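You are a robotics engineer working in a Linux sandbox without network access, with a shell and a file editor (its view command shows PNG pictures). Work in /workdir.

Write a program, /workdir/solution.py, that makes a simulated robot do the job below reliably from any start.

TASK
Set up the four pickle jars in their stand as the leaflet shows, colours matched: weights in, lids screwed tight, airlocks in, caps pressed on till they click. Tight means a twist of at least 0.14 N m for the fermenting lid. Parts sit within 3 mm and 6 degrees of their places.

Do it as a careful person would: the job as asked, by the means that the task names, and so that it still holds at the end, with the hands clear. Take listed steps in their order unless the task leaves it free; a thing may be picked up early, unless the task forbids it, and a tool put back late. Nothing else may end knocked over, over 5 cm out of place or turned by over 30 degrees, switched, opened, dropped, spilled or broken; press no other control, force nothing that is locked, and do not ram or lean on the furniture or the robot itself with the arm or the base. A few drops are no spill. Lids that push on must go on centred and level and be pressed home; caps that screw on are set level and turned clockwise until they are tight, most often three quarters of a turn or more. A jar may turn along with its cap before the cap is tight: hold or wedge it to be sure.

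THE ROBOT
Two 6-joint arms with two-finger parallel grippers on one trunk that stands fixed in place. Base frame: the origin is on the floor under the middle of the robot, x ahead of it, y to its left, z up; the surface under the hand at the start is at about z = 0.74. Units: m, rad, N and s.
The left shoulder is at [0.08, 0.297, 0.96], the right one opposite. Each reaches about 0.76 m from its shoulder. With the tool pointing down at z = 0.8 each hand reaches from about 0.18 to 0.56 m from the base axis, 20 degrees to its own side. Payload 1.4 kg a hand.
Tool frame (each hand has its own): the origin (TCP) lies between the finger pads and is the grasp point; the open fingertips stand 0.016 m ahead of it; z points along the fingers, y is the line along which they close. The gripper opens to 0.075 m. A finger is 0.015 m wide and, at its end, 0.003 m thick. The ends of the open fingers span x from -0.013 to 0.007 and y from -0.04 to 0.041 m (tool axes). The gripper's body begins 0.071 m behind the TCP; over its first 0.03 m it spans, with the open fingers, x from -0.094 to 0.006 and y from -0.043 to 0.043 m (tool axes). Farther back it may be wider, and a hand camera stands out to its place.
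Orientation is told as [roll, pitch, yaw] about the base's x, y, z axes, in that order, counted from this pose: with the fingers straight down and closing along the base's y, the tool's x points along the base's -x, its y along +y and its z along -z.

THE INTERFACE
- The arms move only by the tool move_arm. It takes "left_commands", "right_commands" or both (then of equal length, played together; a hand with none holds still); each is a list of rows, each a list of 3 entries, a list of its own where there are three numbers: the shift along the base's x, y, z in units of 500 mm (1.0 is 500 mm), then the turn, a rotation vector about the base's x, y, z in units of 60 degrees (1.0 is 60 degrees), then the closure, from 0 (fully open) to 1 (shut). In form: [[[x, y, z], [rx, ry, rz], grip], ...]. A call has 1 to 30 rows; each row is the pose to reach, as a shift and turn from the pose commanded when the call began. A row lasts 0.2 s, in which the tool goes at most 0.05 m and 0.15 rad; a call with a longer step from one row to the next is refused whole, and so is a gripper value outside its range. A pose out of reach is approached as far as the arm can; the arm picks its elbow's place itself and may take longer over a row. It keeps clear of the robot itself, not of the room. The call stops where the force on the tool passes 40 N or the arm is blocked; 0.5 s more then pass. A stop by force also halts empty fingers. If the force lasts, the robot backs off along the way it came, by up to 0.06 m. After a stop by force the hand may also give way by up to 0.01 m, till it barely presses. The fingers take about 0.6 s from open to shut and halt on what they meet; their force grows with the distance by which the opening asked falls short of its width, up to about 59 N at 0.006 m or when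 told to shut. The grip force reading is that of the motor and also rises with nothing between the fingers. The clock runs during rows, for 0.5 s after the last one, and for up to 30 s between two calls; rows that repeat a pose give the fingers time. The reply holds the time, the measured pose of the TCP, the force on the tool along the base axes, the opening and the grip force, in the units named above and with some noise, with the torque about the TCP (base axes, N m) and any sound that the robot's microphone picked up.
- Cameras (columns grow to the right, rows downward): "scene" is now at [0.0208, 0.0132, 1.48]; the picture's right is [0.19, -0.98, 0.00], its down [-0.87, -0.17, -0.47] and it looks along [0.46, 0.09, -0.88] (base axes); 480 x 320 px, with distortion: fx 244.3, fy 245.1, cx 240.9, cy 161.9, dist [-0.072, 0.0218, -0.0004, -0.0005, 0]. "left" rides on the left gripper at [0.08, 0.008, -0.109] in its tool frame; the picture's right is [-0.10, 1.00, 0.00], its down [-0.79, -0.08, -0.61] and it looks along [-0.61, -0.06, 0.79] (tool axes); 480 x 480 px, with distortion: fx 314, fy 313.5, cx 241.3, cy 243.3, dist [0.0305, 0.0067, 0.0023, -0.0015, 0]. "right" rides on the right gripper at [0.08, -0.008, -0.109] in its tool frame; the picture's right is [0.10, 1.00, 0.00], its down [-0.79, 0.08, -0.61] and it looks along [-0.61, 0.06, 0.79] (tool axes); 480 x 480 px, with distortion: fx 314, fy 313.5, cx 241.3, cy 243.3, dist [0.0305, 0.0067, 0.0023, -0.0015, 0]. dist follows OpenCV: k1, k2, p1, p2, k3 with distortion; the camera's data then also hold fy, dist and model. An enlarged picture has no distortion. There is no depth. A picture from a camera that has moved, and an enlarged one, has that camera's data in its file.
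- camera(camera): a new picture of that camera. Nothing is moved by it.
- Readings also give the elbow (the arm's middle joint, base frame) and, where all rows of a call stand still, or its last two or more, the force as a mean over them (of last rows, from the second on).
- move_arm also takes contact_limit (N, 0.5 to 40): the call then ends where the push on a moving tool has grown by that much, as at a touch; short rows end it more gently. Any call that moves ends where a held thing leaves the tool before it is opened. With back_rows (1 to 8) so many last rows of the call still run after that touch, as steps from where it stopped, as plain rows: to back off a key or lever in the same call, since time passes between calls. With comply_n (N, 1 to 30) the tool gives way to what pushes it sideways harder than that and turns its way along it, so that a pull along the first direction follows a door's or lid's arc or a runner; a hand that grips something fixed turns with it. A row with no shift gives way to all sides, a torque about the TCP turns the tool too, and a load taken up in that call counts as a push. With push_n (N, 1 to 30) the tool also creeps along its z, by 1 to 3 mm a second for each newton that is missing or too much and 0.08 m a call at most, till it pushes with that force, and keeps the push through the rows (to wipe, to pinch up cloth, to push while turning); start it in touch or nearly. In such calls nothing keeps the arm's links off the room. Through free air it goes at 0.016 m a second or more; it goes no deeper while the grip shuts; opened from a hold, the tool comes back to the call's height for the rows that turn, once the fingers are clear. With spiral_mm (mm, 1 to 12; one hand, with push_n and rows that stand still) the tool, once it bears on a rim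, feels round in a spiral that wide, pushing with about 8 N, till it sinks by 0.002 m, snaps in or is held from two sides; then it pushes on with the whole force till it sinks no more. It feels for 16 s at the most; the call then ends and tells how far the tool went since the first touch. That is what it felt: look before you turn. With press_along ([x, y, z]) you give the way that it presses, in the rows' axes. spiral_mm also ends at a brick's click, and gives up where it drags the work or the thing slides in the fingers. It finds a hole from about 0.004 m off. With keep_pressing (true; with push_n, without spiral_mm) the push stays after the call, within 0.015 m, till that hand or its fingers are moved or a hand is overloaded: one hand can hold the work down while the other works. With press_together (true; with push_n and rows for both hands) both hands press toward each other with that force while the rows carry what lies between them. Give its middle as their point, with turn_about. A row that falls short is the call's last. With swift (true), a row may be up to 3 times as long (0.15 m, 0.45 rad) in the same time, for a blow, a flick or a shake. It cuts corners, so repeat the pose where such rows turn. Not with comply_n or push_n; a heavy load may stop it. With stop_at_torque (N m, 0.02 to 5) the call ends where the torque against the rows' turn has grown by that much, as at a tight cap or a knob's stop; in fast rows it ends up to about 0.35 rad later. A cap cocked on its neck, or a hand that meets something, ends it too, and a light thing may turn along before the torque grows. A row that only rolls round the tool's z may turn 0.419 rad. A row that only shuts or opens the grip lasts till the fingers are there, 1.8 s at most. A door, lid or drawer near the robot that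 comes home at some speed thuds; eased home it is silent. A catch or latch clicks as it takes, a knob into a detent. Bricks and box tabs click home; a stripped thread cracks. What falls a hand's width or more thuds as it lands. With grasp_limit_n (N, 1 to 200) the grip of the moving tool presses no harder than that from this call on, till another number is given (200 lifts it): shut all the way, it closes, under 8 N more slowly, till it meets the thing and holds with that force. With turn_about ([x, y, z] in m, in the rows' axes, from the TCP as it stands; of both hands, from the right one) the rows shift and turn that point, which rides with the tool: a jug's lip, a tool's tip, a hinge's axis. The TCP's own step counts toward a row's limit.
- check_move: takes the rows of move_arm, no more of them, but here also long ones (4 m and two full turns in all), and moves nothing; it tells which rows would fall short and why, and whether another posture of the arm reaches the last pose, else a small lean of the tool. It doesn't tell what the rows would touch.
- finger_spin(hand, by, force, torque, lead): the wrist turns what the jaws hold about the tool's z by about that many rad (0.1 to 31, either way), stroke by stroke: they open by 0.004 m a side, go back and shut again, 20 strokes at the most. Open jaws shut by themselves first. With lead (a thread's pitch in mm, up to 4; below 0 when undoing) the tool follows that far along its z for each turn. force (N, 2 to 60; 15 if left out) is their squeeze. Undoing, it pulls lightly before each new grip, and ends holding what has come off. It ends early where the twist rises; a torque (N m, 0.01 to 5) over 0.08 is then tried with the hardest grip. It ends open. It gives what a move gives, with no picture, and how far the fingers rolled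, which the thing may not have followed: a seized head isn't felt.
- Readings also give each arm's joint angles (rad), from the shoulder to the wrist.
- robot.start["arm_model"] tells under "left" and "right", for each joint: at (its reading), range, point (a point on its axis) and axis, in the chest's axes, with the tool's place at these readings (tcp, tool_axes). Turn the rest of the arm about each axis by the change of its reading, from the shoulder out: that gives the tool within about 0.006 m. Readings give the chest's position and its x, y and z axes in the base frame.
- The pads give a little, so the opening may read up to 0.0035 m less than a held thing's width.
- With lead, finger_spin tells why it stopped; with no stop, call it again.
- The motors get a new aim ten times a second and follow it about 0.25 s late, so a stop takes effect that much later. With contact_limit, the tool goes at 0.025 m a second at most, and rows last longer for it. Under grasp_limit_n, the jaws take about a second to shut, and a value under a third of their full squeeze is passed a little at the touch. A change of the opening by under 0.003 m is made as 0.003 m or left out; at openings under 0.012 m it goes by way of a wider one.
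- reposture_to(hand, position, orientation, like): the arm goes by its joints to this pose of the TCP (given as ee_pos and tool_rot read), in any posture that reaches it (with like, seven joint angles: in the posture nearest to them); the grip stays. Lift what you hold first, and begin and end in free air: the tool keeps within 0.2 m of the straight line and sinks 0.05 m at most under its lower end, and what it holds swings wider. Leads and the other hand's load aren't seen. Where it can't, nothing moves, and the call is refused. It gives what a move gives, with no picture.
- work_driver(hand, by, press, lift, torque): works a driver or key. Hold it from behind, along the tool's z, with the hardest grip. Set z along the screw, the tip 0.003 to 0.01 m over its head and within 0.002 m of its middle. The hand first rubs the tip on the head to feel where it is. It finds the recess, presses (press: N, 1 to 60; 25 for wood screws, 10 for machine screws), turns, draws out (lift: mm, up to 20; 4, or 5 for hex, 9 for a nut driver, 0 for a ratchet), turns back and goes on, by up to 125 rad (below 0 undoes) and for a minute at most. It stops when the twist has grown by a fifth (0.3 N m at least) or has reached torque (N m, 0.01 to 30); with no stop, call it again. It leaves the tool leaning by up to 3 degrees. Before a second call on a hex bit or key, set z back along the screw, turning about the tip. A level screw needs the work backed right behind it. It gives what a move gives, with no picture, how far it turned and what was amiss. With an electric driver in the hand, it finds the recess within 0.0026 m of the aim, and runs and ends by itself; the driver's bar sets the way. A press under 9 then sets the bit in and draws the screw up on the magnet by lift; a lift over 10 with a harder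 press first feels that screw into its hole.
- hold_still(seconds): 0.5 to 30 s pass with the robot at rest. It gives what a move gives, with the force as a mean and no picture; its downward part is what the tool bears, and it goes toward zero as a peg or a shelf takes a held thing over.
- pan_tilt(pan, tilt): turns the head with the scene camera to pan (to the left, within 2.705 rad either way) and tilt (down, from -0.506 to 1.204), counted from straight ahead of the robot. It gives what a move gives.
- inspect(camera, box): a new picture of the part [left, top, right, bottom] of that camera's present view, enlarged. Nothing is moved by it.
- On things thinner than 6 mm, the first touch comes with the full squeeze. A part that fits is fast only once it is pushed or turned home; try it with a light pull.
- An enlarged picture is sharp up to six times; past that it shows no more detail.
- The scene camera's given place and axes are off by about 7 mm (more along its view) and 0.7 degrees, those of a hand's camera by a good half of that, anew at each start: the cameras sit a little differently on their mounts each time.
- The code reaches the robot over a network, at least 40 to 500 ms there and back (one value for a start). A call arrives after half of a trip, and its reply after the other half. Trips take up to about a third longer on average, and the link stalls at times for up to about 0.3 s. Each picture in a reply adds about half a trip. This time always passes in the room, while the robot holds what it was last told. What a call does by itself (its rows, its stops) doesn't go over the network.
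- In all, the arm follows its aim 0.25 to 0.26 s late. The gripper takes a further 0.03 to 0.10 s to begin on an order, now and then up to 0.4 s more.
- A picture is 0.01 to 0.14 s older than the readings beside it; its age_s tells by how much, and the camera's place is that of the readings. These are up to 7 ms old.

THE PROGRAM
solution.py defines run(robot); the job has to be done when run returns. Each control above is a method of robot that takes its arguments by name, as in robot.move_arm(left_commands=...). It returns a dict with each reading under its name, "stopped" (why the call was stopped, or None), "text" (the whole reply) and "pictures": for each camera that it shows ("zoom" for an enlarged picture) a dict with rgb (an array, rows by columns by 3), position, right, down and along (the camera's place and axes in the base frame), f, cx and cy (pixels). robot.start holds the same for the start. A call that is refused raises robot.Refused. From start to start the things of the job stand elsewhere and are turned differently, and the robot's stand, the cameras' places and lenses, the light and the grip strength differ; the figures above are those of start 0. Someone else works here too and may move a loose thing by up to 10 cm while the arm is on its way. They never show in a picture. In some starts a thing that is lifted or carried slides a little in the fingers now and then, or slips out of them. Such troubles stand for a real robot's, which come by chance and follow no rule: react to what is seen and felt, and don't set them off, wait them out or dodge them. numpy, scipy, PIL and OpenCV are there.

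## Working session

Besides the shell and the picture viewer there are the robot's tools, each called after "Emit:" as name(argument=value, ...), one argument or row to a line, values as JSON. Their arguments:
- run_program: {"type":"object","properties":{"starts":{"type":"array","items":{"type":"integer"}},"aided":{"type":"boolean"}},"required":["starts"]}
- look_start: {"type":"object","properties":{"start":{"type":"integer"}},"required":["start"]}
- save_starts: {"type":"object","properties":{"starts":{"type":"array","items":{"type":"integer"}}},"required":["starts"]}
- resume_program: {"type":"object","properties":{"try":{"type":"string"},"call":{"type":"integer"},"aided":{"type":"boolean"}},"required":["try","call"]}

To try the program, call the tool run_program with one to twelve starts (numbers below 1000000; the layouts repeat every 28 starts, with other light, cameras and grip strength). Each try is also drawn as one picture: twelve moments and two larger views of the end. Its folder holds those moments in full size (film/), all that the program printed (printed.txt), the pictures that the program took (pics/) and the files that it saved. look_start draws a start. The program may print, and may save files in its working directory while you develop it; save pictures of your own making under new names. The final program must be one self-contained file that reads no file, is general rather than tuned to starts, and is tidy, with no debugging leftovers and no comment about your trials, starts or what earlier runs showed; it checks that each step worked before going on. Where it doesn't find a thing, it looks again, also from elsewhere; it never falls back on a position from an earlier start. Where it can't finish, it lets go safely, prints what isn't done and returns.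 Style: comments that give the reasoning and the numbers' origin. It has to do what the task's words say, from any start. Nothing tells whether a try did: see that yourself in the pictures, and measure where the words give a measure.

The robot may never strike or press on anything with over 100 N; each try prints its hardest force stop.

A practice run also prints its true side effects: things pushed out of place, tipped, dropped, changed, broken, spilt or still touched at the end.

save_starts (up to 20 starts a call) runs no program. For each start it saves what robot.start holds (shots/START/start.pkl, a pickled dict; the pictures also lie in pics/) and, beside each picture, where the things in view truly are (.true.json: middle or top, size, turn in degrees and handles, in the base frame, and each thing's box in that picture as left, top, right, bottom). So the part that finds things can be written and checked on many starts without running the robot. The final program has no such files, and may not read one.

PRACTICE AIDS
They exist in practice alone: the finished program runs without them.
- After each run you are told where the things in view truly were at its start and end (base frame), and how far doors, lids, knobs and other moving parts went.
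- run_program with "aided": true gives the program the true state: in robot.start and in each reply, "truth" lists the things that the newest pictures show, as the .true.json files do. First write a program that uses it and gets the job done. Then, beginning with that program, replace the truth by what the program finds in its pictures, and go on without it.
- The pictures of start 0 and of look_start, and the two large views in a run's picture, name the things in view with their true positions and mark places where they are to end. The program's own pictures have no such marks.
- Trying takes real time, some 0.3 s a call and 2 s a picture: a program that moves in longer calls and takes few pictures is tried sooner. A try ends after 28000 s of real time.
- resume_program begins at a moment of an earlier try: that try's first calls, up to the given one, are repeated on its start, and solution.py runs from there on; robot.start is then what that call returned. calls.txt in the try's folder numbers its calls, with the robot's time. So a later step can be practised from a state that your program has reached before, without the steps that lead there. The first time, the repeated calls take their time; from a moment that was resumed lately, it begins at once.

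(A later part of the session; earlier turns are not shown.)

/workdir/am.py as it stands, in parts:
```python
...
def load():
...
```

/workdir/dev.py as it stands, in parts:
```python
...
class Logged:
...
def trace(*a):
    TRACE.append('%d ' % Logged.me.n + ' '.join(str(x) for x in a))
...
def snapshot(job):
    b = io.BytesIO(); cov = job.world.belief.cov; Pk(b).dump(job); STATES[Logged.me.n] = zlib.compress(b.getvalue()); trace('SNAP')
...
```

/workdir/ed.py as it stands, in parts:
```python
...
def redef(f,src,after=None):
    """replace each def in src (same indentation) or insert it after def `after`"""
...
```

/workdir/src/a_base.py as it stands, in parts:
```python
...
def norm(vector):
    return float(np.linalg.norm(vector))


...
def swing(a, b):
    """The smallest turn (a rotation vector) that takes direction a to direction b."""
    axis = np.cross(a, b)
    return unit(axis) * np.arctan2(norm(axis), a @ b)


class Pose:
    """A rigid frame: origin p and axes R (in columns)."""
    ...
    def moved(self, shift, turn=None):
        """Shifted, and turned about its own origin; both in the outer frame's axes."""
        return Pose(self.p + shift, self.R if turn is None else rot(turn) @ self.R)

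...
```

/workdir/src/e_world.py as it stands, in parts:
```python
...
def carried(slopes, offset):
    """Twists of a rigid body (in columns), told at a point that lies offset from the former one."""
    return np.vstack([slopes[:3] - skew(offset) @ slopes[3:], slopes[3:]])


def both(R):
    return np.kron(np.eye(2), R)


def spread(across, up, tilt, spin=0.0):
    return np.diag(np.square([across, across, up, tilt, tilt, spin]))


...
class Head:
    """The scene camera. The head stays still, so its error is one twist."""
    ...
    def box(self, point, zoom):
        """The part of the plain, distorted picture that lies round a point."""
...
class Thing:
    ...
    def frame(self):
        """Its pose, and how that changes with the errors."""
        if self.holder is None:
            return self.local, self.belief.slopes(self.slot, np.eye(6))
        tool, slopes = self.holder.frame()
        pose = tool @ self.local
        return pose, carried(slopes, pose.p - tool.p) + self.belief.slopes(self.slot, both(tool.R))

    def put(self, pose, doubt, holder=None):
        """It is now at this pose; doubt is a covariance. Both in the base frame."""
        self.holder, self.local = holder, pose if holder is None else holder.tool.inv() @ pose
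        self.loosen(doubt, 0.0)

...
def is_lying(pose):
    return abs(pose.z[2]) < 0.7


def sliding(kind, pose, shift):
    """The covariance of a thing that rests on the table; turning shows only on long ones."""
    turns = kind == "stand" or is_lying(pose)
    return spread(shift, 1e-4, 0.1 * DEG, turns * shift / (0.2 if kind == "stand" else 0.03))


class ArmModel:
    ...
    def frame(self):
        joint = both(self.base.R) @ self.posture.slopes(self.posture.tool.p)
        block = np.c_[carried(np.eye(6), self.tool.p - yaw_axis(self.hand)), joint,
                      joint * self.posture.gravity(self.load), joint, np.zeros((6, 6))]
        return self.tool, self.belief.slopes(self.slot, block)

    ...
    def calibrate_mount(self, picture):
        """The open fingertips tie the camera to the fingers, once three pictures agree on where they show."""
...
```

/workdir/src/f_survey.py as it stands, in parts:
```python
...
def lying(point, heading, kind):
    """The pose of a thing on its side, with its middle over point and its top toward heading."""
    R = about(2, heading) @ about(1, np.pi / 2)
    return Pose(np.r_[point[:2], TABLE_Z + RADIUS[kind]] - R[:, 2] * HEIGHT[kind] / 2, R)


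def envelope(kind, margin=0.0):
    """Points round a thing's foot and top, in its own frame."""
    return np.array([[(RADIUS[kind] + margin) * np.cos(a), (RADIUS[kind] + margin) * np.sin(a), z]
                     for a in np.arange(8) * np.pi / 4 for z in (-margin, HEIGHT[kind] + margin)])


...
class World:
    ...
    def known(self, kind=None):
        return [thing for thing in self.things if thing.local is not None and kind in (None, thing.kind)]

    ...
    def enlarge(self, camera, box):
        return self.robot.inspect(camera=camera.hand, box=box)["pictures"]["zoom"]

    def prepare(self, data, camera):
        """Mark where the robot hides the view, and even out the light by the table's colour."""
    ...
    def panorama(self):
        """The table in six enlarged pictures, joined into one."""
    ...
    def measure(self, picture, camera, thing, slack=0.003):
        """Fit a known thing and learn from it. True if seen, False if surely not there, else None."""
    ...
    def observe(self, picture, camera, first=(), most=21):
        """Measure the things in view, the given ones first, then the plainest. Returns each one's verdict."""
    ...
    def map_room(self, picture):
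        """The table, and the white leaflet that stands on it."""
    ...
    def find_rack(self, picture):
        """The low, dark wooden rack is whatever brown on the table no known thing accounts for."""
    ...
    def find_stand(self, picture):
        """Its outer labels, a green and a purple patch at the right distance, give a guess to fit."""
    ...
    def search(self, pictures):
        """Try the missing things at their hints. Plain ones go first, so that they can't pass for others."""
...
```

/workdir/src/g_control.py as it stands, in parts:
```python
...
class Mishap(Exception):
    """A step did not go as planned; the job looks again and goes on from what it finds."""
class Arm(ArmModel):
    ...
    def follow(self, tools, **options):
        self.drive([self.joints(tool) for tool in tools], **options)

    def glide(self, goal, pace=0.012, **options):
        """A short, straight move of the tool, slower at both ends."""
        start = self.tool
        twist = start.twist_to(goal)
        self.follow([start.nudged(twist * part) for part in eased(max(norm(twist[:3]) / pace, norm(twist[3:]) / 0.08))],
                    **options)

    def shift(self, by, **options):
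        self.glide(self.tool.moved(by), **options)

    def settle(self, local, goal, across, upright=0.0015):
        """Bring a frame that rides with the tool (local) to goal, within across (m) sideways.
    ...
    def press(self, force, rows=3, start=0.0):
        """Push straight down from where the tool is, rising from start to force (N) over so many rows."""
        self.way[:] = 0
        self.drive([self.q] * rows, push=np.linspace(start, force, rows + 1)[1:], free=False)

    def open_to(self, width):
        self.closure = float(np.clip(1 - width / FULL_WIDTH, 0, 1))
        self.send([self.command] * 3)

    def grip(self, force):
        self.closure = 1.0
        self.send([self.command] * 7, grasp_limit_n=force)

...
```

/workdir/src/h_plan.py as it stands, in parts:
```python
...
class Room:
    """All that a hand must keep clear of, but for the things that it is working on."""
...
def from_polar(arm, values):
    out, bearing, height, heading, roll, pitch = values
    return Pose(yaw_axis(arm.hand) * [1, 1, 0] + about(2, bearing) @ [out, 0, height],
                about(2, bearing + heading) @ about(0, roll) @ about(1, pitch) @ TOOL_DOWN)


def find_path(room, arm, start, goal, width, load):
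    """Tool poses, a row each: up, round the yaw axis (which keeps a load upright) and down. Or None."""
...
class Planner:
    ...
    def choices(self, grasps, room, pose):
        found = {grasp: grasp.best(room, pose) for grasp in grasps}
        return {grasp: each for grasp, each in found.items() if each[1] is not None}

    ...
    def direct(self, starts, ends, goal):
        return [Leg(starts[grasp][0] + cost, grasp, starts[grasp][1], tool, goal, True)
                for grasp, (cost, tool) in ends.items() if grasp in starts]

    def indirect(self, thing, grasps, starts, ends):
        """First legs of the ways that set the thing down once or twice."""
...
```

```bash
cd /workdir && cat src/g_control.py src/h_plan.py; cat dev.py mk.py ed.py dv.py
```

```text
# ------------------------------------------------------------------------------------------------
# Moving an arm. Its joints are soft springs with friction, so each command is the wanted angle,
# plus the lag that friction will cause, plus the wind-up that gives a wanted force.
# ------------------------------------------------------------------------------------------------

STIFFNESS = np.array([80.0, 80, 80, 10, 10, 10])  # N m per rad, from pressing on the table
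SCATTER = np.array([1.5, 2.5, 3, 2.5, 2, 2]) * 1e-3  # rad: how exactly a joint stops, once it slips
SUBSETS = [list(some) for count in range(1, 7) for some in itertools.combinations(range(6), count)]


class Mishap(Exception):
    """A step did not go as planned; the job looks again and goes on from what it finds."""


class Arm(ArmModel):
    def __init__(self, world, hand, reading):
        super().__init__(world.belief, hand, reading)
        self.world, self.aim, self.aim_known = world, self.read_pose(reading), True
        self.command, self.closure, self.held, self.sounds = self.q, 0.0, None, ""
        self.point = np.zeros(3)  # where, in the tool's frame, loads and pushes act
        self.way = np.zeros(6)  # from -1 to 1: which way each joint is leaning on its friction
        self.lag = np.tile([0.004, 0.014, 0.007, 0.006, 0.003, 0.003], (2, 1))  # going back, going on

    def send(self, commands, **options):
        """Play these joint commands, a row each, with more rows where a step would be too long."""
        poses, last = [], self.aim
        for command in commands:
            step = last.twist_to(Posture(self.hand, command).tool)
            parts = int(max(norm(step[:3]) / 0.042, norm(step[3:]) / 0.13)) + 1
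            poses += [last.nudged(step * (i + 1) / parts) for i in range(parts)]
            last = poses[-1]
        self.command = commands[-1]
        for first in range(0, len(poses), 30):
            twists = [self.aim.twist_to(pose) for pose in poses[first:first + 30]]
            rows = [[list(twist[:3] / 0.5), list(twist[3:] / (60 * DEG)), self.closure] for twist in twists]
            reply = self.world.robot.move_arm(**{self.hand + "_commands": rows}, **options)
            self.world.read(reply)
            self.aim = self.aim.nudged(twists[-1])
            self.sounds += " ".join(str(reply[key]) for key in reply if "sound" in key or "hear" in key)
            if reply["stopped"] or "out of reach" in reply["text"]:
                trace("STOP", reply["text"][-300:])
                self.aim, self.command, self.aim_known = self.read_pose(reply), self.q, False
                self.way[:] = 0
                raise Mishap(f"the {self.hand} arm was stopped: {reply['stopped'] or 'out of reach'}")

    def wind_up(self, q, push):
        """What the joints need beyond q to bear the load, and to push down with so many newtons."""
        posture = Posture(self.hand, q)
        return posture.slopes(posture.tool(self.point))[2] * (self.load - push) / STIFFNESS

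    def drive(self, path, push=0.0, free=True, rest=1):
        """Go through these joint readings. In free air, where the arm ends tells its lags."""
        commands, last = [], self.q
        for q, force in zip(path, np.broadcast_to(push, len(path))):
            self.way = np.clip(self.way + (q - last) / 0.002, -1, 1)
            commands.append(q + self.way * np.where(self.way > 0, self.lag[1], self.lag[0]) + self.wind_up(q, force))
            last = q
        self.send(commands + commands[-1:] * rest)
        if free:
            for joint in np.flatnonzero(np.abs(self.way) > 0.99):
                side = int(self.way[joint] > 0)
                short = (last[joint] - self.q[joint]) * self.way[joint]
                self.lag[side, joint] = np.clip(self.lag[side, joint] + 0.6 * short, -0.01, 0.04)
        trace("  drive", self.hand, len(path), "short", np.round((last - self.q) * 1e3, 1), "way", self.way.round(0), "F", self.force, self.torque, "w", self.width)

    def follow(self, tools, **options):
        self.drive([self.joints(tool) for tool in tools], **options)

    def glide(self, goal, pace=0.012, **options):
        """A short, straight move of the tool, slower at both ends."""
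        start = self.tool
        twist = start.twist_to(goal)
        self.follow([start.nudged(twist * part) for part in eased(max(norm(twist[:3]) / pace, norm(twist[3:]) / 0.08))],
                    **options)

    def shift(self, by, **options):
        self.glide(self.tool.moved(by), **options)

    def settle(self, local, goal, across, upright=0.0015):
        """Bring a frame that rides with the tool (local) to goal, within across (m) sideways.

        A joint that slips stops a little anywhere, so only those are moved that gain more than they add."""
        scale = 1 / np.array([across, across, upright, 0.8 * DEG, 0.8 * DEG, 3 * DEG])
        for _ in range(6):
            now = self.tool @ local
            error = scale * now.twist_to(goal)
            if norm(error) < 1.3:
                break
            slopes = scale[:, None] * self.posture.slopes(self.base.inv()(now.p))
            best, least = None, error @ error
            for some in SUBSETS:
                step = np.zeros(6)
                step[some] = np.linalg.lstsq(slopes[:, some], error, rcond=None)[0]
                cost = norm(error - slopes @ step) ** 2 + norm(slopes[:, some] * SCATTER[some]) ** 2 + step @ step / 0.05 ** 2
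                if cost < least:
                    best, least = step, cost
            if best is None:
                break
            self.way = np.sign(best)
            self.drive([self.q + best])
        trace("  settled", np.round((self.tool @ local).twist_to(goal) * ([1e3] * 3 + [57] * 3), 1))

    def press(self, force, rows=3, start=0.0):
        """Push straight down from where the tool is, rising from start to force (N) over so many rows."""
        self.way[:] = 0
        self.drive([self.q] * rows, push=np.linspace(start, force, rows + 1)[1:], free=False)

    def open_to(self, width):
        self.closure = float(np.clip(1 - width / FULL_WIDTH, 0, 1))
        self.send([self.command] * 3)

    def grip(self, force):
        self.closure = 1.0
        self.send([self.command] * 7, grasp_limit_n=force)

    def find_aim(self):
        """After a stop, the commanded pose is known only roughly; a move by joints sets it anew."""
        if not self.aim_known:
            self.aim = Posture(self.hand, self.q).tool
            angles = Rotation.from_matrix(self.aim.R @ TOOL_DOWN).as_euler("xyz")
            self.world.read(self.world.robot.reposture_to(hand=self.hand, position=list(self.aim.p), orientation=list(angles)))
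            self.aim_known = True


def eased(steps):
    """Shares of a way, about that many, closer together at both ends."""
    count = int(np.ceil(steps * 1.3 + 0.5))
    part = np.arange(1, count + 1) / count
    return part - 0.6 * np.sin(2 * np.pi * part) / (2 * np.pi) * (count > 2)


# ------------------------------------------------------------------------------------------------
# Planning: which hand takes a thing and how, by way of which free places, and along which path.
# ------------------------------------------------------------------------------------------------

# height: of the grip on the thing; depth: from the fingertip back to the grip; width: what is
# gripped; opening: of the fingers round it; force: of the grip (N); load: the thing's weight (N).
Hold = collections.namedtuple("Hold", "height depth width opening force load tilts")
HOLD = {"jar": Hold(0.070, 0.016, 0.056, 0.075, 30, 1.5, range(10, 71, 10)),
        "weight": Hold(0.017, 0.007, 0.014, 0.032, 20, 0.3, range(10, 56, 5)),
        "lid": Hold(0.0095, 0.008, 0.060, 0.075, 30, 0.1, range(10, 56, 5)),
        "airlock": Hold(0.060, 0.012, 0.030, 0.048, 12, 0.1, range(10, 76, 5)),
        "cap": Hold(0.008, 0.007, 0.036, 0.052, 12, 0.0, range(10, 56, 5))}
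HEADINGS = sorted(np.arange(-105, 106, 15) * DEG, key=abs)  # of the lean, from straight away from the shoulder
NEAR, WIDE = 0.004, 0.015  # m kept from other things: at a grasp, and on the way
REGRASP = 3.0  # the cost of setting a thing down on the way, against that of awkward poses


class Room:
    """All that a hand must keep clear of, but for the things that it is working on."""

    def __init__(self, world, without=()):
        table = world.table
        corners = table.middle + (lattice((-1, 1), (-1, 1), [0])[:, :2] * table.half) @ about(2, table.heading)[:2, :2].T
        walls = [Block((0.5, np.sort(corners[:, 1])[1] - 1.025), 0, (2, 1), 3.0),
                 Block((np.sort(corners[:, 0])[2] + 1.0, 0), 0, (1, 2), 3.0)]
        self.blocks = [block_of(thing) for thing in world.known() if thing.holder is None and thing not in without]
        self.blocks += [*filter(None, (world.leaflet, world.rack)), Block.around(PLATE, PLATE[:, 2].max()), *walls]
        self.middle, self.half, self.top, self.radius, heading = (
            np.array([getattr(block, name) for block in self.blocks]) for name in ("middle", "half", "top", "radius", "heading"))
        self.cos, self.sin = np.cos(heading), np.sin(heading)

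    def distances(self, points):
        x, y = points[:, :1] - self.middle[:, 0], points[:, 1:2] - self.middle[:, 1]
        u, v = np.abs(x * self.cos + y * self.sin) - self.half[:, 0], np.abs(y * self.cos - x * self.sin) - self.half[:, 1]
        flat = np.hypot(np.maximum(u, 0), np.maximum(v, 0)) + np.minimum(np.maximum(u, v), 0) - self.radius
        over = points[:, 2:] - self.top
        return (np.hypot(np.maximum(flat, 0), np.maximum(over, 0)) + np.minimum(np.maximum(flat, over), 0)).min(1)

    def clearance(self, arm, tool, width, load=np.zeros((0, 3))):
        """How far the hand, and the points of its load, stay from all else; -1 if out of reach."""
        posture = arm.posture_for(tool)
        if posture is None:
            return -1.0
        links = np.vstack([arm.base(posture.points[2:5]), tool([-0.044, 0, -0.12])])
        bulk = tool(np.vstack([BODY, CAMERA, BRACKET]))
        distances = self.distances(np.vstack([links, bulk, tool(np.vstack([fingers(round(width, 3)), load]))]))
        return min(distances[:4].min() - LINK_RADIUS, distances[4:].min(), bulk[:, 2].min() - TABLE_Z)


@functools.lru_cache(None)
def fingers(width):
    return np.vstack([finger_points(width, side) for side in (1, -1)])


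class Grasp:
    """A hand's hold on a round thing. The fingers close square to its axis and lean from it by tilt."""

    def __init__(self, arm, kind, tilt):
        self.arm, self.kind, self.tilt, self.hold = arm, kind, tilt, HOLD[kind]
        self.point = np.array([0.004, 0, 0.016]) + self.hold.depth * np.array([-0.3, 0, -0.95])  # up the finger's middle

    def __repr__(self):
        return f"{self.arm.hand} {self.tilt / DEG:.0f}"

    def tool(self, pose, heading):
        R = (pose.R if is_lying(pose) else EYE) @ leaning(heading, self.tilt)
        return Pose(pose(UP * self.hold.height) - R @ self.point, R)

    def rise(self, pose):
        """How far above the grasp the fingertips pass over the thing, with 12 mm to spare."""
        top = RADIUS[self.kind] if is_lying(pose) else HEIGHT[self.kind] - self.hold.height
        return top + self.hold.depth + 0.012

    def best(self, room, pose):
        """The cost and the tool's pose of the best way to have this hold on a thing at pose."""
        offset = pose.p - yaw_axis(self.arm.hand)
        away = np.arctan2(offset[1], offset[0])
        best = np.inf, None
        for turn in [0.0] if is_lying(pose) else HEADINGS:
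            heading = np.pi * (self.tilt < 0) if is_lying(pose) else away + turn
            tool = self.tool(pose, heading)
            # Least awkward: the wrist right over the grip (at 10 degrees), and little sway in it.
            cost = ((np.arccos(-tool.z[2]) - 10 * DEG) / (50 * DEG)) ** 2 + (turn / (70 * DEG)) ** 2
            if cost > best[0]:
                break
            gap = min(room.clearance(self.arm, tool, self.hold.opening), 0.03)
            if gap > NEAR and room.clearance(self.arm, tool.moved(UP * self.rise(pose)), self.hold.opening) > NEAR:
                cost += (0.007 / gap) ** 2 + (0.3 / (self.arm.posture_for(tool).q[2] - 0.2)) ** 2
                best = min(best, (cost, tool), key=lambda each: each[0])
        return best


def polar(arm, tool):
    """A tool's pose as distance, bearing and height about the arm's yaw axis, and three angles."""
    offset = tool.p - yaw_axis(arm.hand)
    bearing = np.arctan2(offset[1], offset[0])
    angles = Rotation.from_matrix(about(2, -bearing) @ tool.R @ TOOL_DOWN).as_euler("ZXY")
    return np.r_[norm(offset[:2]), bearing, tool.p[2], angles]


def from_polar(arm, values):
    out, bearing, height, heading, roll, pitch = values
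    return Pose(yaw_axis(arm.hand) * [1, 1, 0] + about(2, bearing) @ [out, 0, height],
                about(2, bearing + heading) @ about(0, roll) @ about(1, pitch) @ TOOL_DOWN)


def find_path(room, arm, start, goal, width, load):
    """Tool poses, a row each: up, round the yaw axis (which keeps a load upright) and down. Or None."""
    def steps(a, b, pace):
        return max(norm(np.r_[b[0] - a[0], (b[1] - a[1]) * max(a[0], b[0]), b[2] - a[2]]) / pace,
                   norm(b[3:] - a[3:] + [b[1] - a[1], 0, 0]) / (3 * pace))

    def clear(a, b, least):
        count = int(steps(a, b, 0.012)) + 2
        return all(room.clearance(arm, from_polar(arm, a + part * (b - a)), width, load) > least
                   for part in np.linspace(0, 1, count)[:0:-1])

    first, last = polar(arm, start), polar(arm, goal)
    margins = [min(WIDE, max(room.clearance(arm, tool, width, load), 0.0) - 0.003) for tool in (start, goal)]
    options = itertools.product(min(first[2], last[2]) + np.arange(0.01, 0.33, 0.03), (0, 0.04, 0.1, 0.2), (0, 0.04, 0.1, 0.2))
    for height, *pulls in sorted(options, key=lambda option: option[0] + option[1] + option[2]):
        over = [np.r_[max(end[0] - pull, min(end[0], 0.25)), end[1], max(end[2], height), end[3:]]
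                for end, pull in zip((first, last), pulls)]
        if clear(first, over[0], margins[0]) and clear(last, over[1], margins[1]) and clear(*over, WIDE - 0.0031):
            corners = [first, *over, last]
            return [from_polar(arm, a + part * (b - a)) for a, b in zip(corners, corners[1:]) if steps(a, b, 1) > 1e-4
                    for part in eased(steps(a, b, 0.03))]
    return None


# One carry: the tool's pose at each end, where the thing is to be then, and whether that is its place.
Leg = collections.namedtuple("Leg", "cost grasp pick put pose final")


class Planner:
    def __init__(self, world):
        self.world = world

    def grasps(self, kind, on_side):
        """A thing on its side is gripped across its axis, so the lean from that axis takes other values."""
        tilts = set(HOLD[kind].tilts) | (set(range(-135, 136, 15)) - {0, 15, -15} if on_side else set())
        return [Grasp(arm, kind, tilt * DEG) for arm in self.world.arms.values() for tilt in sorted(tilts)]

    def choices(self, grasps, room, pose):
        found = {grasp: grasp.best(room, pose) for grasp in grasps}
        return {grasp: each for grasp, each in found.items() if each[1] is not None}

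    def free_places(self, thing, room):
        """Poses on bare table, well apart, the roomiest and handiest first."""
        points = lattice(np.arange(0.26, 0.66, 0.015), np.arange(-0.45, 0.46, 0.015), [TABLE_Z])
        size = HEIGHT[thing.kind] / 2 if is_lying(thing.pose) else RADIUS[thing.kind]
        gaps = np.minimum(room.distances(points), -self.world.table.outside(points)) - size
        merit = np.minimum(gaps, 0.06) - 0.1 * np.linalg.norm(points[:, :2] - (0.36, 0), axis=1)
        places = []
        for point in points[[i for i in np.argsort(-merit) if gaps[i] > 0.018]]:
            if len(places) < 14 and all(norm(point - other) > 0.055 for other in places):
                places.append(point)
        poses = [Pose(point) for point in places]
        if is_lying(thing.pose):
            poses += [lying(point, heading, thing.kind) for point in places[:6] for heading in np.arange(0, 360, 45) * DEG]
        return poses

    def direct(self, starts, ends, goal):
        return [Leg(starts[grasp][0] + cost, grasp, starts[grasp][1], tool, goal, True)
                for grasp, (cost, tool) in ends.items() if grasp in starts]

    def indirect(self, thing, grasps, starts, ends):
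        """First legs of the ways that set the thing down once or twice."""
        room = Room(self.world, [thing])
        places = [(pose, self.choices(grasps, room, pose)) for pose in self.free_places(thing, room)]
        onward = {grasp: cost for grasp, (cost, _) in ends.items()}  # with this grasp, what is left to pay
        legs = []
        for _ in range(2):
            later = dict(onward)
            for pose, holds in places:
                rest = REGRASP + min((cost + onward.get(grasp, np.inf) for grasp, (cost, _) in holds.items()), default=np.inf)
                for grasp, (cost, tool) in holds.items():
                    later[grasp] = min(later.get(grasp, np.inf), cost + rest)
                    if grasp in starts and rest < np.inf:
                        legs.append(Leg(starts[grasp][0] + cost + rest, grasp, starts[grasp][1], tool, pose, False))
            if legs:
                break
            onward = later
        return legs


# ---- development harness ----
import pickle, io, base64, zlib, time, traceback
np.set_printoptions(precision=4, suppress=True, linewidth=220)
TRACE = []
class Logged:
    def __init__(s, robot, n=0):
        s.r, s.n, s.log, s.start, s.Refused = robot, n, [], robot.start, robot.Refused
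        Logged.me = s; s.keep('start', {}, robot.start)
    def keep(s, name, k, r):
        d = {a: b for a, b in r.items() if a != 'pictures'}
        d['pictures'] = {c: {a: b for a, b in p.items() if a != 'rgb'} for c, p in r.get('pictures', {}).items()}
        if name in ('camera', 'inspect'):
            cv2.imwrite('p%04d.jpg' % s.n, list(r['pictures'].values())[0]['rgb'][..., ::-1], [1, 95])
        s.log.append((s.n, name, k, d))
    def __getattr__(s, name):
        def call(**k):
            r = getattr(s.r, name)(**k); s.n += 1; s.keep(name, k, r); return r
        return call
def trace(*a):
    TRACE.append('%d ' % Logged.me.n + ' '.join(str(x) for x in a))
class Pk(pickle.Pickler):
    def persistent_id(s, o):
        if isinstance(o, Logged): return 'ROBOT'
        if isinstance(o, type) and globals().get(o.__name__) is o and o.__module__ == Pose.__module__: return o.__name__
class Un(pickle.Unpickler):
    def persistent_load(s, i): return Logged.me if i == 'ROBOT' else globals()[i]
STATES = {}
def snapshot(job):
    b = io.BytesIO(); cov = job.world.belief.cov; Pk(b).dump(job); STATES[Logged.me.n] = zlib.compress(b.getvalue()); trace('SNAP')
def restore(text): return Un(io.BytesIO(zlib.decompress(base64.b64decode(text)))).load()
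def harness(robot, main, n=0):
    r = Logged(robot, n)
    try: main(r)
    except Exception: trace(traceback.format_exc()); print(traceback.format_exc()[-600:])
    finally:
        pickle.dump(r.log, open('log.pkl', 'wb')); pickle.dump(STATES, open('states.pkl', 'wb')); open('trace.txt', 'w').write('\n'.join(TRACE) + '\n')
"""mk.py final | mk.py exp.py [run call]  (exp.py defines main(robot); with run+call, STATE holds the snapshot)"""
import sys,glob,re,pickle,base64
s=''.join(open(f).read() for f in sorted(glob.glob('/workdir/src/*.py')))
if sys.argv[1]=='final':
    s=re.sub(r'^ *(trace|snapshot)\(.*\n','',s,flags=re.M)
else:
    s=s.replace('\ndef run(robot):','\ndef run_job(robot):')+open('dev.py').read()+open(sys.argv[1]).read(); n=0
    if len(sys.argv)>2:
        n=int(sys.argv[3]); s+='\nSTATE=%r\n'%base64.b64encode(pickle.load(open(f'runs/{sys.argv[2]}/states.pkl','rb'))[n]).decode()
    s+=f'\ndef run(robot): harness(robot,main,{n})\n'
compile(s,'solution.py','exec'); open('/workdir/solution.py','w').write(s)
"""ed.py: replace a whole def/class-method by name. usage: from ed import *; sub(file, old, new); redef(file, new_source)"""
import re
def sub(f,a,b,n=1):
    f='/workdir/src/'+f; s=open(f).read()
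    assert s.count(a)>=1,('missing',a[:60]); assert n!=1 or s.count(a)==1,('ambiguous',a[:60])
    open(f,'w').write(s.replace(a,b))
def redef(f,src,after=None):
    """replace each def in src (same indentation) or insert it after def `after`"""
    p='/workdir/src/'+f; s=open(p).read()
    src=src.strip('\n'); ind=re.match(r' *',src).group()
    for part in re.split(r'\n+(?=%s(?:def|class) )'%ind,src):
        name=re.match(r' *(?:def|class) (\w+)',part).group(1)
        def span(n):
            ms=list(re.finditer(r'^%s(?:def|class) %s\b.*\n(?:(?:%s +.*)?\n)*'%(ind,n,ind),s,re.M))
            assert len(ms)<=1,('ambiguous',n)
            return (ms[0].start(),ms[0].start()+len(ms[0].group().rstrip('\n'))) if ms else None
        m=span(name)
        if m: s=s[:m[0]]+part+s[m[1]:]
        else:
            m=span(after); assert m,('no place for',name); s=s[:m[1]]+('\n\n' if ind else '\n\n\n')+part+s[m[1]:]
        after=name
    open(p,'w').write(s)
def undef(f,name,ind='    '):
    p='/workdir/src/'+f; s=open(p).read()
    s,n=re.subn(r'^%s(?:def|class) %s\b.*\n(?:(?:%s +.*)?\n)*'%(ind,name,ind),'',s,flags=re.M); assert n==1
    open(p,'w').write(s)
import pickle,sys,json,time
import numpy as np
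np.set_printoptions(precision=4,suppress=True,linewidth=200)
import glob
def trace(*a):
    if VERBOSE: print(*a)
VERBOSE=False
for f in sorted(glob.glob('/workdir/src/*.py')): exec(compile(open(f).read(),f,'exec'))
import ov
JC={'cabbage':'green','radish':'red','carrot':'yellow','beetroot':'purple'}
def kind_of(t):
    n=t['name']
    if 'stand' in n: return 'stand',None
    if 'jar' in n: return 'jar',JC[n.split()[1]]
    if 'weight' in n: return 'weight',None
    if 'cap' in n: return 'cap',None
    if 'lid' in n: return 'lid',None
    return 'airlock',None
def truth_scene(T):
    out=[]
    for t in T:
        k,c=kind_of(t)
        if t['tilt']: continue
        if k=='stand':
            R=rot(UP*t['yaw']*DEG); out.append((k,c,Pose(np.r_[t['centre'][:2],0.74]+R@[0,0.007,0],R)))
        else: out.append((k,c,Pose(np.r_[t['centre'][:2],0.74])))
    return out
def draw(pic,fits,scale=2,im=None):
    if im is None: im=cv2.resize(pic.rgb,None,fx=scale,fy=scale,interpolation=cv2.INTER_CUBIC)
    for f in fits:
        if not f.count: continue
        px=pic.project(f.pose(f.edges.points))
        for p,w,o in zip(px,f.weight,f.offset):
            c=(0,255,0) if w>0.15 and abs(o)<1.2 else ((255,0,255) if w>0.15 else (255,0,0))
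            cv2.circle(im,tuple(np.round(((p+0.5)*scale-0.5)*16).astype(int)),16,c,-1,cv2.LINE_AA,4)
    return im
```

View /workdir/start0/pics/000_scene.png

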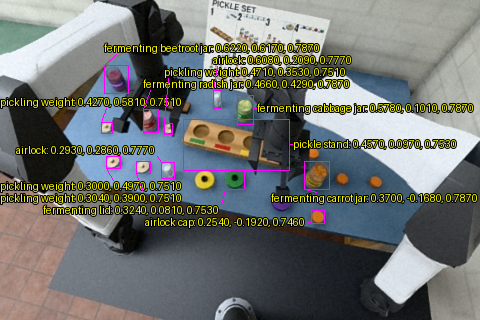

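```bash
cd /workdir && ls runs | tr '\n' ' '; cat ov.py | head -40; cat ts.py; cat e4.py; ls runs/009_start2
```

```text
002_start1 004_start0 006_start0 007_start0 007_start23 007_start9 008_start0 008_start28 009_start14 009_start17 009_start2 009_start21 009_start23 009_start3 import pickle,numpy as np,cv2,json
from devlib import *
def load(run):
    L=pickle.load(open(f'runs/{run}/log.pkl','rb')); out={}; last=None
    for i,(n,k,r) in enumerate(L):
        if 'left_ee_pos' in r: last=r
        if n in('camera','inspect'):
            p=dict(list(r['pictures'].values())[0]); p['cam']=k['camera']; p['rgb']=cv2.imread(f'runs/{run}/p{i:03d}.png')[...,::-1].copy(); p['read']=last; p['truth']=r.get('truth'); p['kind']=n
            out[i]=p
    return L,out
def proj(p,X):
    d=np.asarray(X)-p['position']; z=d@p['along']
    return np.stack([p['cx']+p['f']*(d@p['right'])/z,p['cy']+p['f']*(d@p['down'])/z],-1)
def circ(c,r,z,n=90):
    a=np.linspace(0,2*np.pi,n); return np.stack([c[0]+r*np.cos(a),c[1]+r*np.sin(a),np.full(n,0.74+z)],-1)
from dv import *
import dv
class Fake:
    def __init__(s,run):
        s.L,s.P=ov.load(run); s.start=s.L[0][2]
        for c,p in s.start['pictures'].items(): p['rgb']=np.zeros((320 if c=='scene' else 480,480,3),np.uint8)
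        s.cam=[i for i,p in s.P.items() if p['cam']=='scene' and p['kind']=='camera'][0]
        s.tiles=iter(range(s.cam+1,s.cam+7))
    def inspect(s,camera,box): return {'pictures':{'zoom':s.P[next(s.tiles)]}}
class A0(ArmModel):
    def __init__(s,w,h,r): super().__init__(w.belief,h,r)
def survey(run):
    R=Fake(run); W=World(R,A0); d=R.P[R.cam]
    for a in W.arms.values(): a.read(d['read'])
    W.head=Head(W.belief,d); t=time.time()
    pic=W.panorama(); W.map_room(pic); W.find_stand(pic)
    if W.stand.local is not None: W.measure(pic,W.head,W.stand)
    W.search([pic]); W.find_rack(pic); v=W.observe(pic,W.head)
    return R,W,pic,v,time.time()-t
def drawW(W,pic):
    im=pic.rgb.copy(); im[pic.hidden>0]//=2
    for b in filter(None,[W.table,W.leaflet,W.rack]):
        c=np.c_[b.middle+(np.array([[1,1],[1,-1],[-1,-1],[-1,1]])*b.half)@about(2,b.heading)[:2,:2].T,np.full(4,0.74)]
        cv2.polylines(im,[pic.project(c).astype(np.int32)],True,(255,0,255),1)
    for t in W.known():
        e=Edges(pic,t.kind,t.colour,t.pose,W.scene(t))
        for p in e.pixels: cv2.circle(im,tuple(np.round(p).astype(int)),0,(255,0,0),-1)
    return im
if __name__=='__main__':
    for run in sys.argv[1:]:
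        if run=='v': dv.VERBOSE=True; continue
        R,W,pic,v,t=survey(run)
        print(run,round(t,1),'missing',[str(t) for t in W.things if t.local is None],'unconfirmed',[(str(t),x) for t,x in v.items() if not x],'lying',[str(t) for t in W.known() if is_lying(t.pose)],W.rack and W.rack.half,W.leaflet and W.leaflet.half)
        cv2.imwrite(f'tmp/s_{run}.png',drawW(W,pic)[...,::-1])
import cv2
def run(robot):
    b=Bot(robot)
    try: main(b)
    finally: b.save()
def shot(b,cam,box=None):
    r=b.call('camera',camera=cam) if box is None else b.call('inspect',camera=cam,box=box)
    p=list(r['pictures'].values())[0]
    cv2.imwrite('p%03d.png'%b.n,p['rgb'][...,::-1]); return p
def main(b):
    C={h:b.pose(h) for h in SG}
    def cmd(h,p,R,g=0.,n=None,hold=0,**k):
        cp,cR=C[h]; p=np.array(p,float); w=lg(R@cR.T)
        n=n or max(1,int(np.ceil(max(np.linalg.norm(p-cp)/0.04,np.linalg.norm(w)/0.13))))
        rows=[[list((p-cp)*min(1,(i+1)/n)/0.5),list(w*min(1,(i+1)/n)/(np.pi/3)),g] for i in range(n+hold)]
        r=b.call('move_arm',**{h+'_commands':rows},**k); C[h]=(p,R); return r
    for h in SG: shot(b,h,[0,0,480,480])
    for h,yaw in (('right',-25),('left',50)):
        s=SG[h]; cmd(h,[0.06+0.2*np.cos(np.radians(yaw)),-0.3*s+0.2*np.sin(np.radians(yaw)),1.06],ori(yaw,20))
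    b.call('pan_tilt',pan=0.0,tilt=0.95)
    shot(b,'scene')
    for t in (64,168):
        for l in (8,162,316): shot(b,'scene',[l,t,l+156+1,t+105])
    T=b.last['truth']
    if not any(t['tilt'] for t in T): return
    h='right'
    def rep(tag,r):
        p,R=b.pose(h); qc=ik(h,*C[h]); q=ik(h,p,R)
        print(tag,'p',p,'lag',np.round((C[h][0]-p)*1e3,1),np.round((qc-q)*1e3),'F',r[h+'_ft_force'],r[h+'_ft_torque'],r['stopped'],r['clock'])
    for P,R in (([0.43,-0.35],ori(-5,10)),([0.66,-0.42],ori(-10,42))):
        cmd(h,P+[0.95],R); shot(b,h,[0,0,480,480]); shot(b,h,[80,80,400,400])
        cmd(h,P+[0.95],R,0.6,hold=4); shot(b,h,[80,80,400,400])
        rep('hover',cmd(h,P+[0.79],R,1.0))
        r=cmd(h,P+[0.72],R,1.0,n=14,contact_limit=4); rep('touch',r); print(r['text'][-400:] if P[0]<0.5 else '')
        C[h]=b.pose(h); p0,R0_=C[h]
        rep('still',cmd(h,p0,R0_,1.0,hold=2))
        rep('up',cmd(h,p0+[0,0,0.03],R0_,1.0,hold=2))
        for d in (0,5,10,15,20,30,40,50):
            r=cmd(h,p0-[0,0,d*1e-3],R0_,1.0,n=2,hold=2); rep('d%d'%d,r)
            if r['stopped'] or r[h+'_ft_force'][2]>28: break
        rep('up',cmd(h,p0+[0,0,0.03],R0_,1.0,hold=2))
        rep('near',cmd(h,p0+[0,0,0.002],R0_,1.0,hold=2))
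        r=cmd(h,C[h][0],R0_,1.0,n=15,push_n=20,press_along=[0,0,-1]); rep('push',r); print(r['text'][-300:] if P[0]<0.5 else '')
        rep('still',cmd(h,*C[h],1.0,hold=2))
        rep('up',cmd(h,p0+[0,0,0.06],R0_,1.0,hold=2))
        cmd(h,P+[0.95],R)
calls.txt
film
film.png
log.pkl
p001.png
p002.png
p006.png
p007.png
p008.png
p009.png
p010.png
p011.png
p012.png
pics
printed.txt
solution.py
```

```bash
cd /workdir && python3 -c "
import pickle
L=pickle.load(open('runs/009_start21/log.pkl','rb'))
for i,(n,k,r) in enumerate(L):
    if n=='move_arm' and (r['stopped'] or i==3):
        print(i,list(r.keys()), list(r.get('pictures',{}).keys())); print(r['text']); print()
        if r['stopped']: break
"; head -5 runs/009_start21/calls.txt | cut -c1-200; cat devlib.py | sed -n 1,30p
```

```text
3 ['stopped', 'text', 'clock', 'left_ee_pos', 'left_tool_rot', 'left_ft_force', 'left_ft_torque', 'left_width', 'left_gripper_force', 'left_joint angles', 'left_elbow', 'right_ee_pos', 'right_tool_rot', 'right_ft_force', 'right_ft_torque', 'right_width', 'right_gripper_force', 'right_joint angles', 'right_elbow', "right joints allow a turn about the tool's z of", 'chest position', 'chest axes', 'head pan, tilt', 'truth', 'pictures'] []
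clock: 2.7
left_ee_pos: [0.3474, 0.1903, 0.965]
left_tool_rot: [0.005, -0.009, -0.002]
left_ft_force: [0.4, 0.0, 0.7]
left_ft_torque: [-0.02, 0.01, -0.01]
left_width: 0.0749
left_gripper_force: 0.1
left_joint angles: [0.323, 0.29, 0.0, 1.55, 1.295, 1.578, 0.321]
left_elbow: [0.15, 0.2699, 1.2131]
right_ee_pos: [0.2397, -0.3846, 1.0574]
right_tool_rot: [-0.007, -0.33, -0.434]
right_ft_force: [-0.2, 1.2, -2.8]
right_ft_torque: [-0.01, -0.01, -0.04]
right_width: 0.0749
right_gripper_force: 0.1
right_joint angles: [-0.433, -0.36, 0.0, 1.798, 1.372, 1.58, 0.002]
right_elbow: [-0.0062, -0.2689, 1.2069]
right joints allow a turn about the tool's z of: [2.269, -2.269]
chest position: [0.0001, -0.0001, 0.96]
chest axes: [[1.0, 0.0, 0.0], [0.0, 1.0, 0.0], [0.0, 0.0, 1.0]]
head pan, tilt: [-0.082, 1.072]

1 0.1 s inspect
2 0.4 s inspect
3 2.7 s move_arm
4 5.2 s move_arm
5 6.5 s pan_tilt
import numpy as np, json, pickle
from scipy.spatial.transform import Rotation as Rot
np.set_printoptions(precision=4,suppress=True,linewidth=200)
R0=np.diag([-1.,1,-1])
def rv(v): return Rot.from_rotvec(v).as_matrix()
def lg(R): return Rot.from_matrix(R).as_rotvec()
def rpy(a): return Rot.from_euler('xyz',a).as_matrix()@R0
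def ori(az,tilt): return rv([0,0,np.radians(az)])@rv([0,-np.radians(tilt),0])@R0
class Bot:
    def __init__(s,robot):
        s.r=robot; s.last=dict(robot.start); s.log=[('start',{},s.strip(robot.start))]; s.n=0
        s.g={'left':0.,'right':0.}
    def strip(s,r):
        d={k:v for k,v in r.items() if k!='pictures'}
        d['pictures']={c:{k:v for k,v in p.items() if k!='rgb'} for c,p in r.get('pictures',{}).items()}
        return d
    def call(s,name,**k):
        r=getattr(s.r,name)(**k); s.n+=1
        s.log.append((name,k,s.strip(r)))
        if 'left_ee_pos' in r: s.last=r
        return r
    def save(s): pickle.dump(s.log,open('log.pkl','wb'))
    def pose(s,h): return np.array(s.last[h+'_ee_pos']),rpy(s.last[h+'_tool_rot'])
    def rel(s,h,d,w=(0,0,0),g=None,step=0.04,hold=0,**k):
        d=np.array(d,float);w=np.array(w,float)
        if g is not None: s.g[h]=g
        n=max(1,int(np.ceil(max(np.linalg.norm(d)/step,np.linalg.norm(w)/0.14))))
        rows=[[list(d*min(1,(i+1)/n)/0.5),list(w*min(1,(i+1)/n)/(np.pi/3)),s.g[h]] for i in range(n+hold)]
        return s.call('move_arm',**{h+'_commands':rows},**k)
    def go(s,h,p,R,g=None,**k):
```

```bash
cd /workdir && cat > /tmp/ed1.py <<'EOF'
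import sys; sys.path.insert(0,'/workdir')
from ed import *
redef('e_world.py','''
    def define(self, slot, slopes, fresh):
        """These errors are from now on slopes @ errors, plus new ones of this covariance."""
        rows = slopes @ self.cov
        self.cov[slot], self.cov[:, slot] = rows, rows.T
        self.cov[slot, slot] = rows @ slopes.T + fresh
''',after='fade')
redef('e_world.py','''
    def rest(self, pose, doubt, beside):
        """It is let go at this pose, known to that covariance against beside (a thing or an arm)."""
        origin, slopes = beside.frame()
        self.holder, self.local = None, pose
        self.belief.define(self.slot, carried(slopes, pose.p - origin.p), doubt)
''',after='put')
redef('f_survey.py','''
    def read(self, reading):
        for arm in self.arms.values():
            arm.read(reading)
''',after='known')
redef('f_survey.py','''
    def through_hand(self, arm):
        picture = self.prepare(self.enlarge(arm, [0, 0, 480, 480]), arm)
        arm.calibrate_mount(picture)
        return picture

    def through_head(self, point, zoom):
        return self.prepare(self.enlarge(self.head, self.head.box(point, zoom)), self.head)
''',after='backdrop')
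EOF
python3 /tmp/ed1.py
cat > src/i_job.py <<'EOF'


# ------------------------------------------------------------------------------------------------
# The job.
# ------------------------------------------------------------------------------------------------

# on: what a thing sits on; height: of its foot over that one's; depth: how far below the rim that is.
Seat = collections.namedtuple("Seat", "on height depth")
SEAT = {"jar": Seat("stand", 0.010, 0.016), "weight": Seat("jar", 0.069, 0.026), "lid": Seat("jar", 0.085, 0.010),
        "airlock": Seat("lid", 0.015, 0.011), "cap": Seat("airlock", 0.064, 0.010)}
CRUISE = TABLE_Z + HEIGHT["jar"] + 0.03  # an empty hand passes over whatever may have been moved into its way


def parked(arm):
    """High, and drawn back to its own side, an arm hides nothing from the head."""
    return from_polar(arm, [0.26, (-25 if arm.hand == "right" else 40) * DEG, 1.16, 0, 0, -45 * DEG])


class Job:
    def __init__(self, robot):
        self.robot, self.world = robot, World(robot, Arm)
        self.planner = Planner(self.world)

    def travel(self, arm, goal, without=()):
        held = arm.held
        load = held.local(envelope(held.kind)) if held else np.zeros((0, 3))
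        width = max(arm.width, (1 - arm.closure) * FULL_WIDTH)
        path = find_path(Room(self.world, without), arm, arm.tool, goal, width, load)
        if path is None:
            raise Mishap(f"the {arm.hand} arm finds no free way")
        if path:
            arm.follow(path)

    def park(self, arm):
        if norm(arm.tool.p - parked(arm).p) > 0.05:
            self.travel(arm, parked(arm))

    def begin(self):
        world = self.world
        for arm in world.arms.values():
            self.park(arm)
        world.read(self.robot.pan_tilt(pan=0.0, tilt=0.95))
        world.head = Head(world.belief, self.robot.camera(camera="scene")["pictures"]["scene"])
        picture = world.panorama()
        world.map_room(picture)
        world.find_stand(picture)
        world.measure(picture, world.head, world.stand)
        world.search([picture])
        world.find_rack(picture)
        world.observe(picture, world.head)
        trace("missing", [str(thing) for thing in world.things if thing.local is None])
        pictures = [picture]
        for arm in world.arms.values():
            pictures += self.tour(arm)
        world.search(pictures)

    def tour(self, arm):
        """Views of the table from different postures; they show how the arm differs from its readings."""
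        pictures = []
        for out, bearing, height, turn, tilt in ((0.28, 35, 1.0, 0, 0), (0.36, 45, 0.96, -30, 10), (0.30, 10, 0.98, 25, -10),
                                                 (0.24, -10, 1.0, 0, -15), (0.34, -25, 0.97, 0, 5), (0.40, 10, 0.95, 0, 15)):
            side = SIDE[arm.hand]
            self.travel(arm, from_polar(arm, [out, side * bearing * DEG, height, side * turn * DEG, 0, -tilt * DEG]))
            pictures.append(self.world.through_hand(arm))
            self.world.observe(pictures[-1], arm, most=12)
        self.park(arm)
        return pictures

    def look(self, arm, things, zoom=None):
        """Measure these things, and others near, with the hand's camera and the head's. Verdicts by thing."""
        world = self.world
        verdicts = world.observe(world.through_hand(arm), arm, things, most=7)
        if zoom:
            picture = world.through_head(things[0].middle, zoom)
            for thing, verdict in world.observe(picture, world.head, things, most=6).items():
                if verdict or verdicts.get(thing) is None:
                    verdicts[thing] = verdict
        check(things)
        return verdicts

    def seated(self, kind, colour):
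        if kind == "stand":
            return self.world.stand
        return next((thing for thing in self.world.known(kind) if thing.seat == colour), None)

    def seat_pose(self, kind, colour):
        seat = SEAT[kind]
        return Pose(self.seated(seat.on, colour).pose([POCKET_X[colour] * (kind == "jar"), 0, seat.height]))

    def plan(self, kind):
        """The next thing of this kind to move, the colour of the place that it is bound for, and the carry."""
        world, planner = self.world, self.planner
        loose = [thing for thing in world.known(kind) if thing.seat is None]
        grasps = planner.grasps(kind, any(is_lying(thing.pose) for thing in loose))
        starts = {thing: planner.choices(grasps, Room(world, [thing]), thing.pose) for thing in loose}
        goals = {colour: self.seat_pose(kind, colour) for colour in COLOURS if not self.seated(kind, colour)}
        ends = {colour: planner.choices(grasps, Room(world, self.stack(colour)), goal) for colour, goal in goals.items()}
        pairs = [(thing, colour) for thing in loose for colour in goals if thing.colour in (None, colour)]
        legs = {(thing, colour): planner.direct(starts[thing], ends[colour], goals[colour]) for thing, colour in pairs}
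        options = [(thing, colour, min(found, key=lambda leg: leg.cost)) for (thing, colour), found in legs.items() if found]
        if options:  # first serve what has the fewest other partners
            return min(options, key=lambda option: (min(sum(other[i] is option[i] for other in options) for i in (0, 1)),
                                                    option[2].cost))
        for thing, colour in pairs:
            found = starts[thing] and planner.indirect(thing, grasps, starts[thing], ends[colour])
            if found:
                return thing, colour, min(found, key=lambda leg: leg.cost)
        raise Mishap(f"no {kind} can be brought to its place")

    def stack(self, colour):
        return [thing for thing in self.world.known() if thing.seat == colour]

    def pick(self, thing, leg):
        grasp, planned = leg.grasp, thing.pose
        arm, hold = grasp.arm, grasp.hold
        for other in self.world.arms.values():
            if other is not arm:
                self.park(other)
        arm.closure = 1 - hold.opening / FULL_WIDTH
        rise = grasp.rise(planned)

        def at(height):
            tool = thing.pose @ planned.inv() @ leg.pick
            return tool.moved(UP * height)

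        def confirm(zoom):
            if not self.look(arm, [thing], zoom).get(thing):
                raise Mishap(f"the {thing} is not where it was")

        high = max(rise, CRUISE - leg.pick.p[2])
        self.travel(arm, at(high))
        confirm(3)
        if high > rise + 0.03:
            arm.glide(at(rise), 0.02)
            confirm(None)
        arm.glide(at(rise))
        arm.glide(at(0.0))
        confirm(None)
        arm.settle(Pose(), at(0.0), 0.001)
        arm.grip(hold.force)
        if abs(arm.width - hold.width) > 0.005:
            raise Mishap(f"the grip on the {thing} is {arm.width * 1000:.0f} mm wide")
        local = arm.tool.inv() @ thing.pose  # the pads centre it, and set its axis square to their travel
        local = Pose(local.p, rot(swing(local.z, local.z * [1, 0, 1])) @ local.R)
        local.p[1] = 0.0
        axes = both(arm.tool.R)
        doubt = axes @ np.diag(np.square([0.001, 0.0003, 0.001, 0.4 * DEG, DEG, 0.4 * DEG])) @ axes.T
        thing.put(arm.tool @ local, doubt, arm)
        arm.held, arm.load, arm.point = thing, hold.load, local(UP * HEIGHT[thing.kind] / 2)
        arm.shift(UP * 0.03)
        confirm(None)

    def tool_for(self, thing, pose, like):
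        """The tool's pose, turned as little as can be from like, that gives the held thing this pose."""
        R = rot(swing(like.R @ thing.local.z, pose.z)) @ like.R
        return Pose(pose.p - R @ thing.local.p, R)

    def bring(self, thing, colour, leg, across):
        """Hold the thing just over its place."""
        arm, seat = thing.holder, SEAT[thing.kind]
        below = self.seated(seat.on, colour)

        def over(gap):
            return self.tool_for(thing, self.seat_pose(thing.kind, colour), leg.put).moved(UP * (seat.depth + gap))

        self.travel(arm, over(0.03))
        self.look(arm, [thing, below], 4)
        arm.glide(over(0.008))
        self.look(arm, [thing, below], 6)
        arm.settle(thing.local, over(0.003) @ thing.local, across)
        return over

    def release(self, arm, pose, doubt, beside, spare):
        thing = arm.held
        arm.load = 0.0
        arm.press(0.0, rows=1)
        arm.open_to(min(FULL_WIDTH, HOLD[thing.kind].width + spare))
        thing.rest(pose, doubt, beside)
        arm.held = None

    def set_in(self, thing, colour, leg):
        arm, seat = thing.holder, SEAT[thing.kind]
        over = self.bring(thing, colour, leg, 0.0005)
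        check([thing])
        arm.glide(over(-seat.depth), 0.004, free=False)
        trace("down", (thing.pose.p - self.seat_pose(thing.kind, colour).p) * 1e3)
        arm.press(4.0)
        trace("pressed", (thing.pose.p - self.seat_pose(thing.kind, colour).p) * 1e3)
        check([thing])
        self.release(arm, self.seat_pose(thing.kind, colour), spread(0.001, 0.001, 0.5 * DEG), self.seated(seat.on, colour),
                     0.008 if thing.kind == "weight" else 0.02)
        thing.seat = colour
        arm.shift(UP * (leg.grasp.rise(thing.pose) + 0.015))
        self.look(arm, [thing], 6)

    def set_down(self, thing, leg):
        arm = thing.holder
        goal = self.tool_for(thing, leg.pose, leg.put)
        self.travel(arm, goal.moved(UP * 0.03))
        self.look(arm, [thing], 3)
        arm.glide(self.tool_for(thing, leg.pose, leg.put), 0.006, free=False)
        arm.press(2.0)
        pose = thing.pose
        pose = lying(thing.middle, np.arctan2(*pose.z[1::-1]), thing.kind) if is_lying(pose) else Pose(np.r_[pose.p[:2], TABLE_Z])
        self.release(arm, pose, sliding(thing.kind, pose, 0.002), arm, 0.02)
        arm.shift(UP * leg.grasp.rise(pose))
        self.look(arm, [thing], 3)

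    def step(self, kind):
        thing, colour, leg = self.plan(kind)
        trace("PLAN", thing, thing.pose.p, colour, leg.grasp, round(leg.cost, 2), leg.final)
        self.pick(thing, leg)
        if leg.final:
            self.set_in(thing, colour, leg)
        else:
            self.set_down(thing, leg)
EOF
cat >> dev.py <<'EOF'
KIND = {'stand': 'stand', 'jar': 'jar', 'weight': 'weight', 'airlock': 'airlock', 'lid': 'lid', 'cap': 'cap'}
def check(things):
    """aided only: estimate minus truth (mm), with the stand's own error for reference"""
    T = next((d['truth'] for _, _, _, d in Logged.me.log[::-1] if d.get('truth')), None)
    if not T: return
    out = []
    for t in things:
        c = [x for x in T if t.kind == x['name'].split()[-1]]
        if not c: continue
        m = t.pose((0, -0.007, 0.0135)) if t.kind == 'stand' else t.middle
        x = min(c, key=lambda x: norm(np.array(x['centre']) - m))
        if norm(np.array(x['centre']) - m) < 0.03: out.append(f"{t} {np.round((m - x['centre']) * 1e3, 1)} z {x['centre'][2]} tilt {x['tilt']}/{np.degrees(np.arccos(min(1, t.pose.z[2]))):.1f}")
    trace('  TRUTH', '; '.join(out))
EOF
sed -i 's/(trace|snapshot)/(trace|snapshot|check)/' mk.py
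cat > x1.py <<'EOF'
def main(robot):
    job=Job(robot); job.begin(); check(job.world.known()); snapshot(job)
    for kind in ('jar','weight'):
        while not all(job.seated(kind,c) for c in COLOURS):
            job.step(kind); snapshot(job)
EOF
python3 mk.py x1.py; python3 -c "
import json;d=json.load(open('/workdir/shots/0/pics/000_scene.true.json'));print(d if isinstance(d,dict) and 0 else str(d)[:700])"
```

```text
{'time_s': 0.0, 'things': [{'name': 'pickle stand', 'centre': [0.457, 0.097, 0.753], 'size': [0.37, 0.101, 0.027], 'yaw': -93.0, 'tilt': 0, 'foot_top_z': [0.74, 0.767], 'box': [183, 119, 289, 170]}, {'name': 'fermenting cabbage jar', 'centre': [0.578, 0.101, 0.787], 'size': [0.056, 0.056, 0.095], 'yaw': 97.0, 'tilt': 0, 'foot_top_z': [0.74, 0.835], 'box': [237, 95, 253, 124]}, {'name': 'pickling weight', 'centre': [0.427, 0.581, 0.751], 'size': [0.043, 0.043, 0.023], 'yaw': -12.0, 'tilt': 0, 'foot_top_z': [0.74, 0.763], 'box': [101, 122, 112, 133]}, {'name': 'airlock', 'centre': [0.634, 0.442, 0.777], 'size': [0.03, 0.03, 0.074], 'yaw': -34.0, 'tilt': 0, 'foot_top_z': [0.74, 0.814]}, {'name'
```

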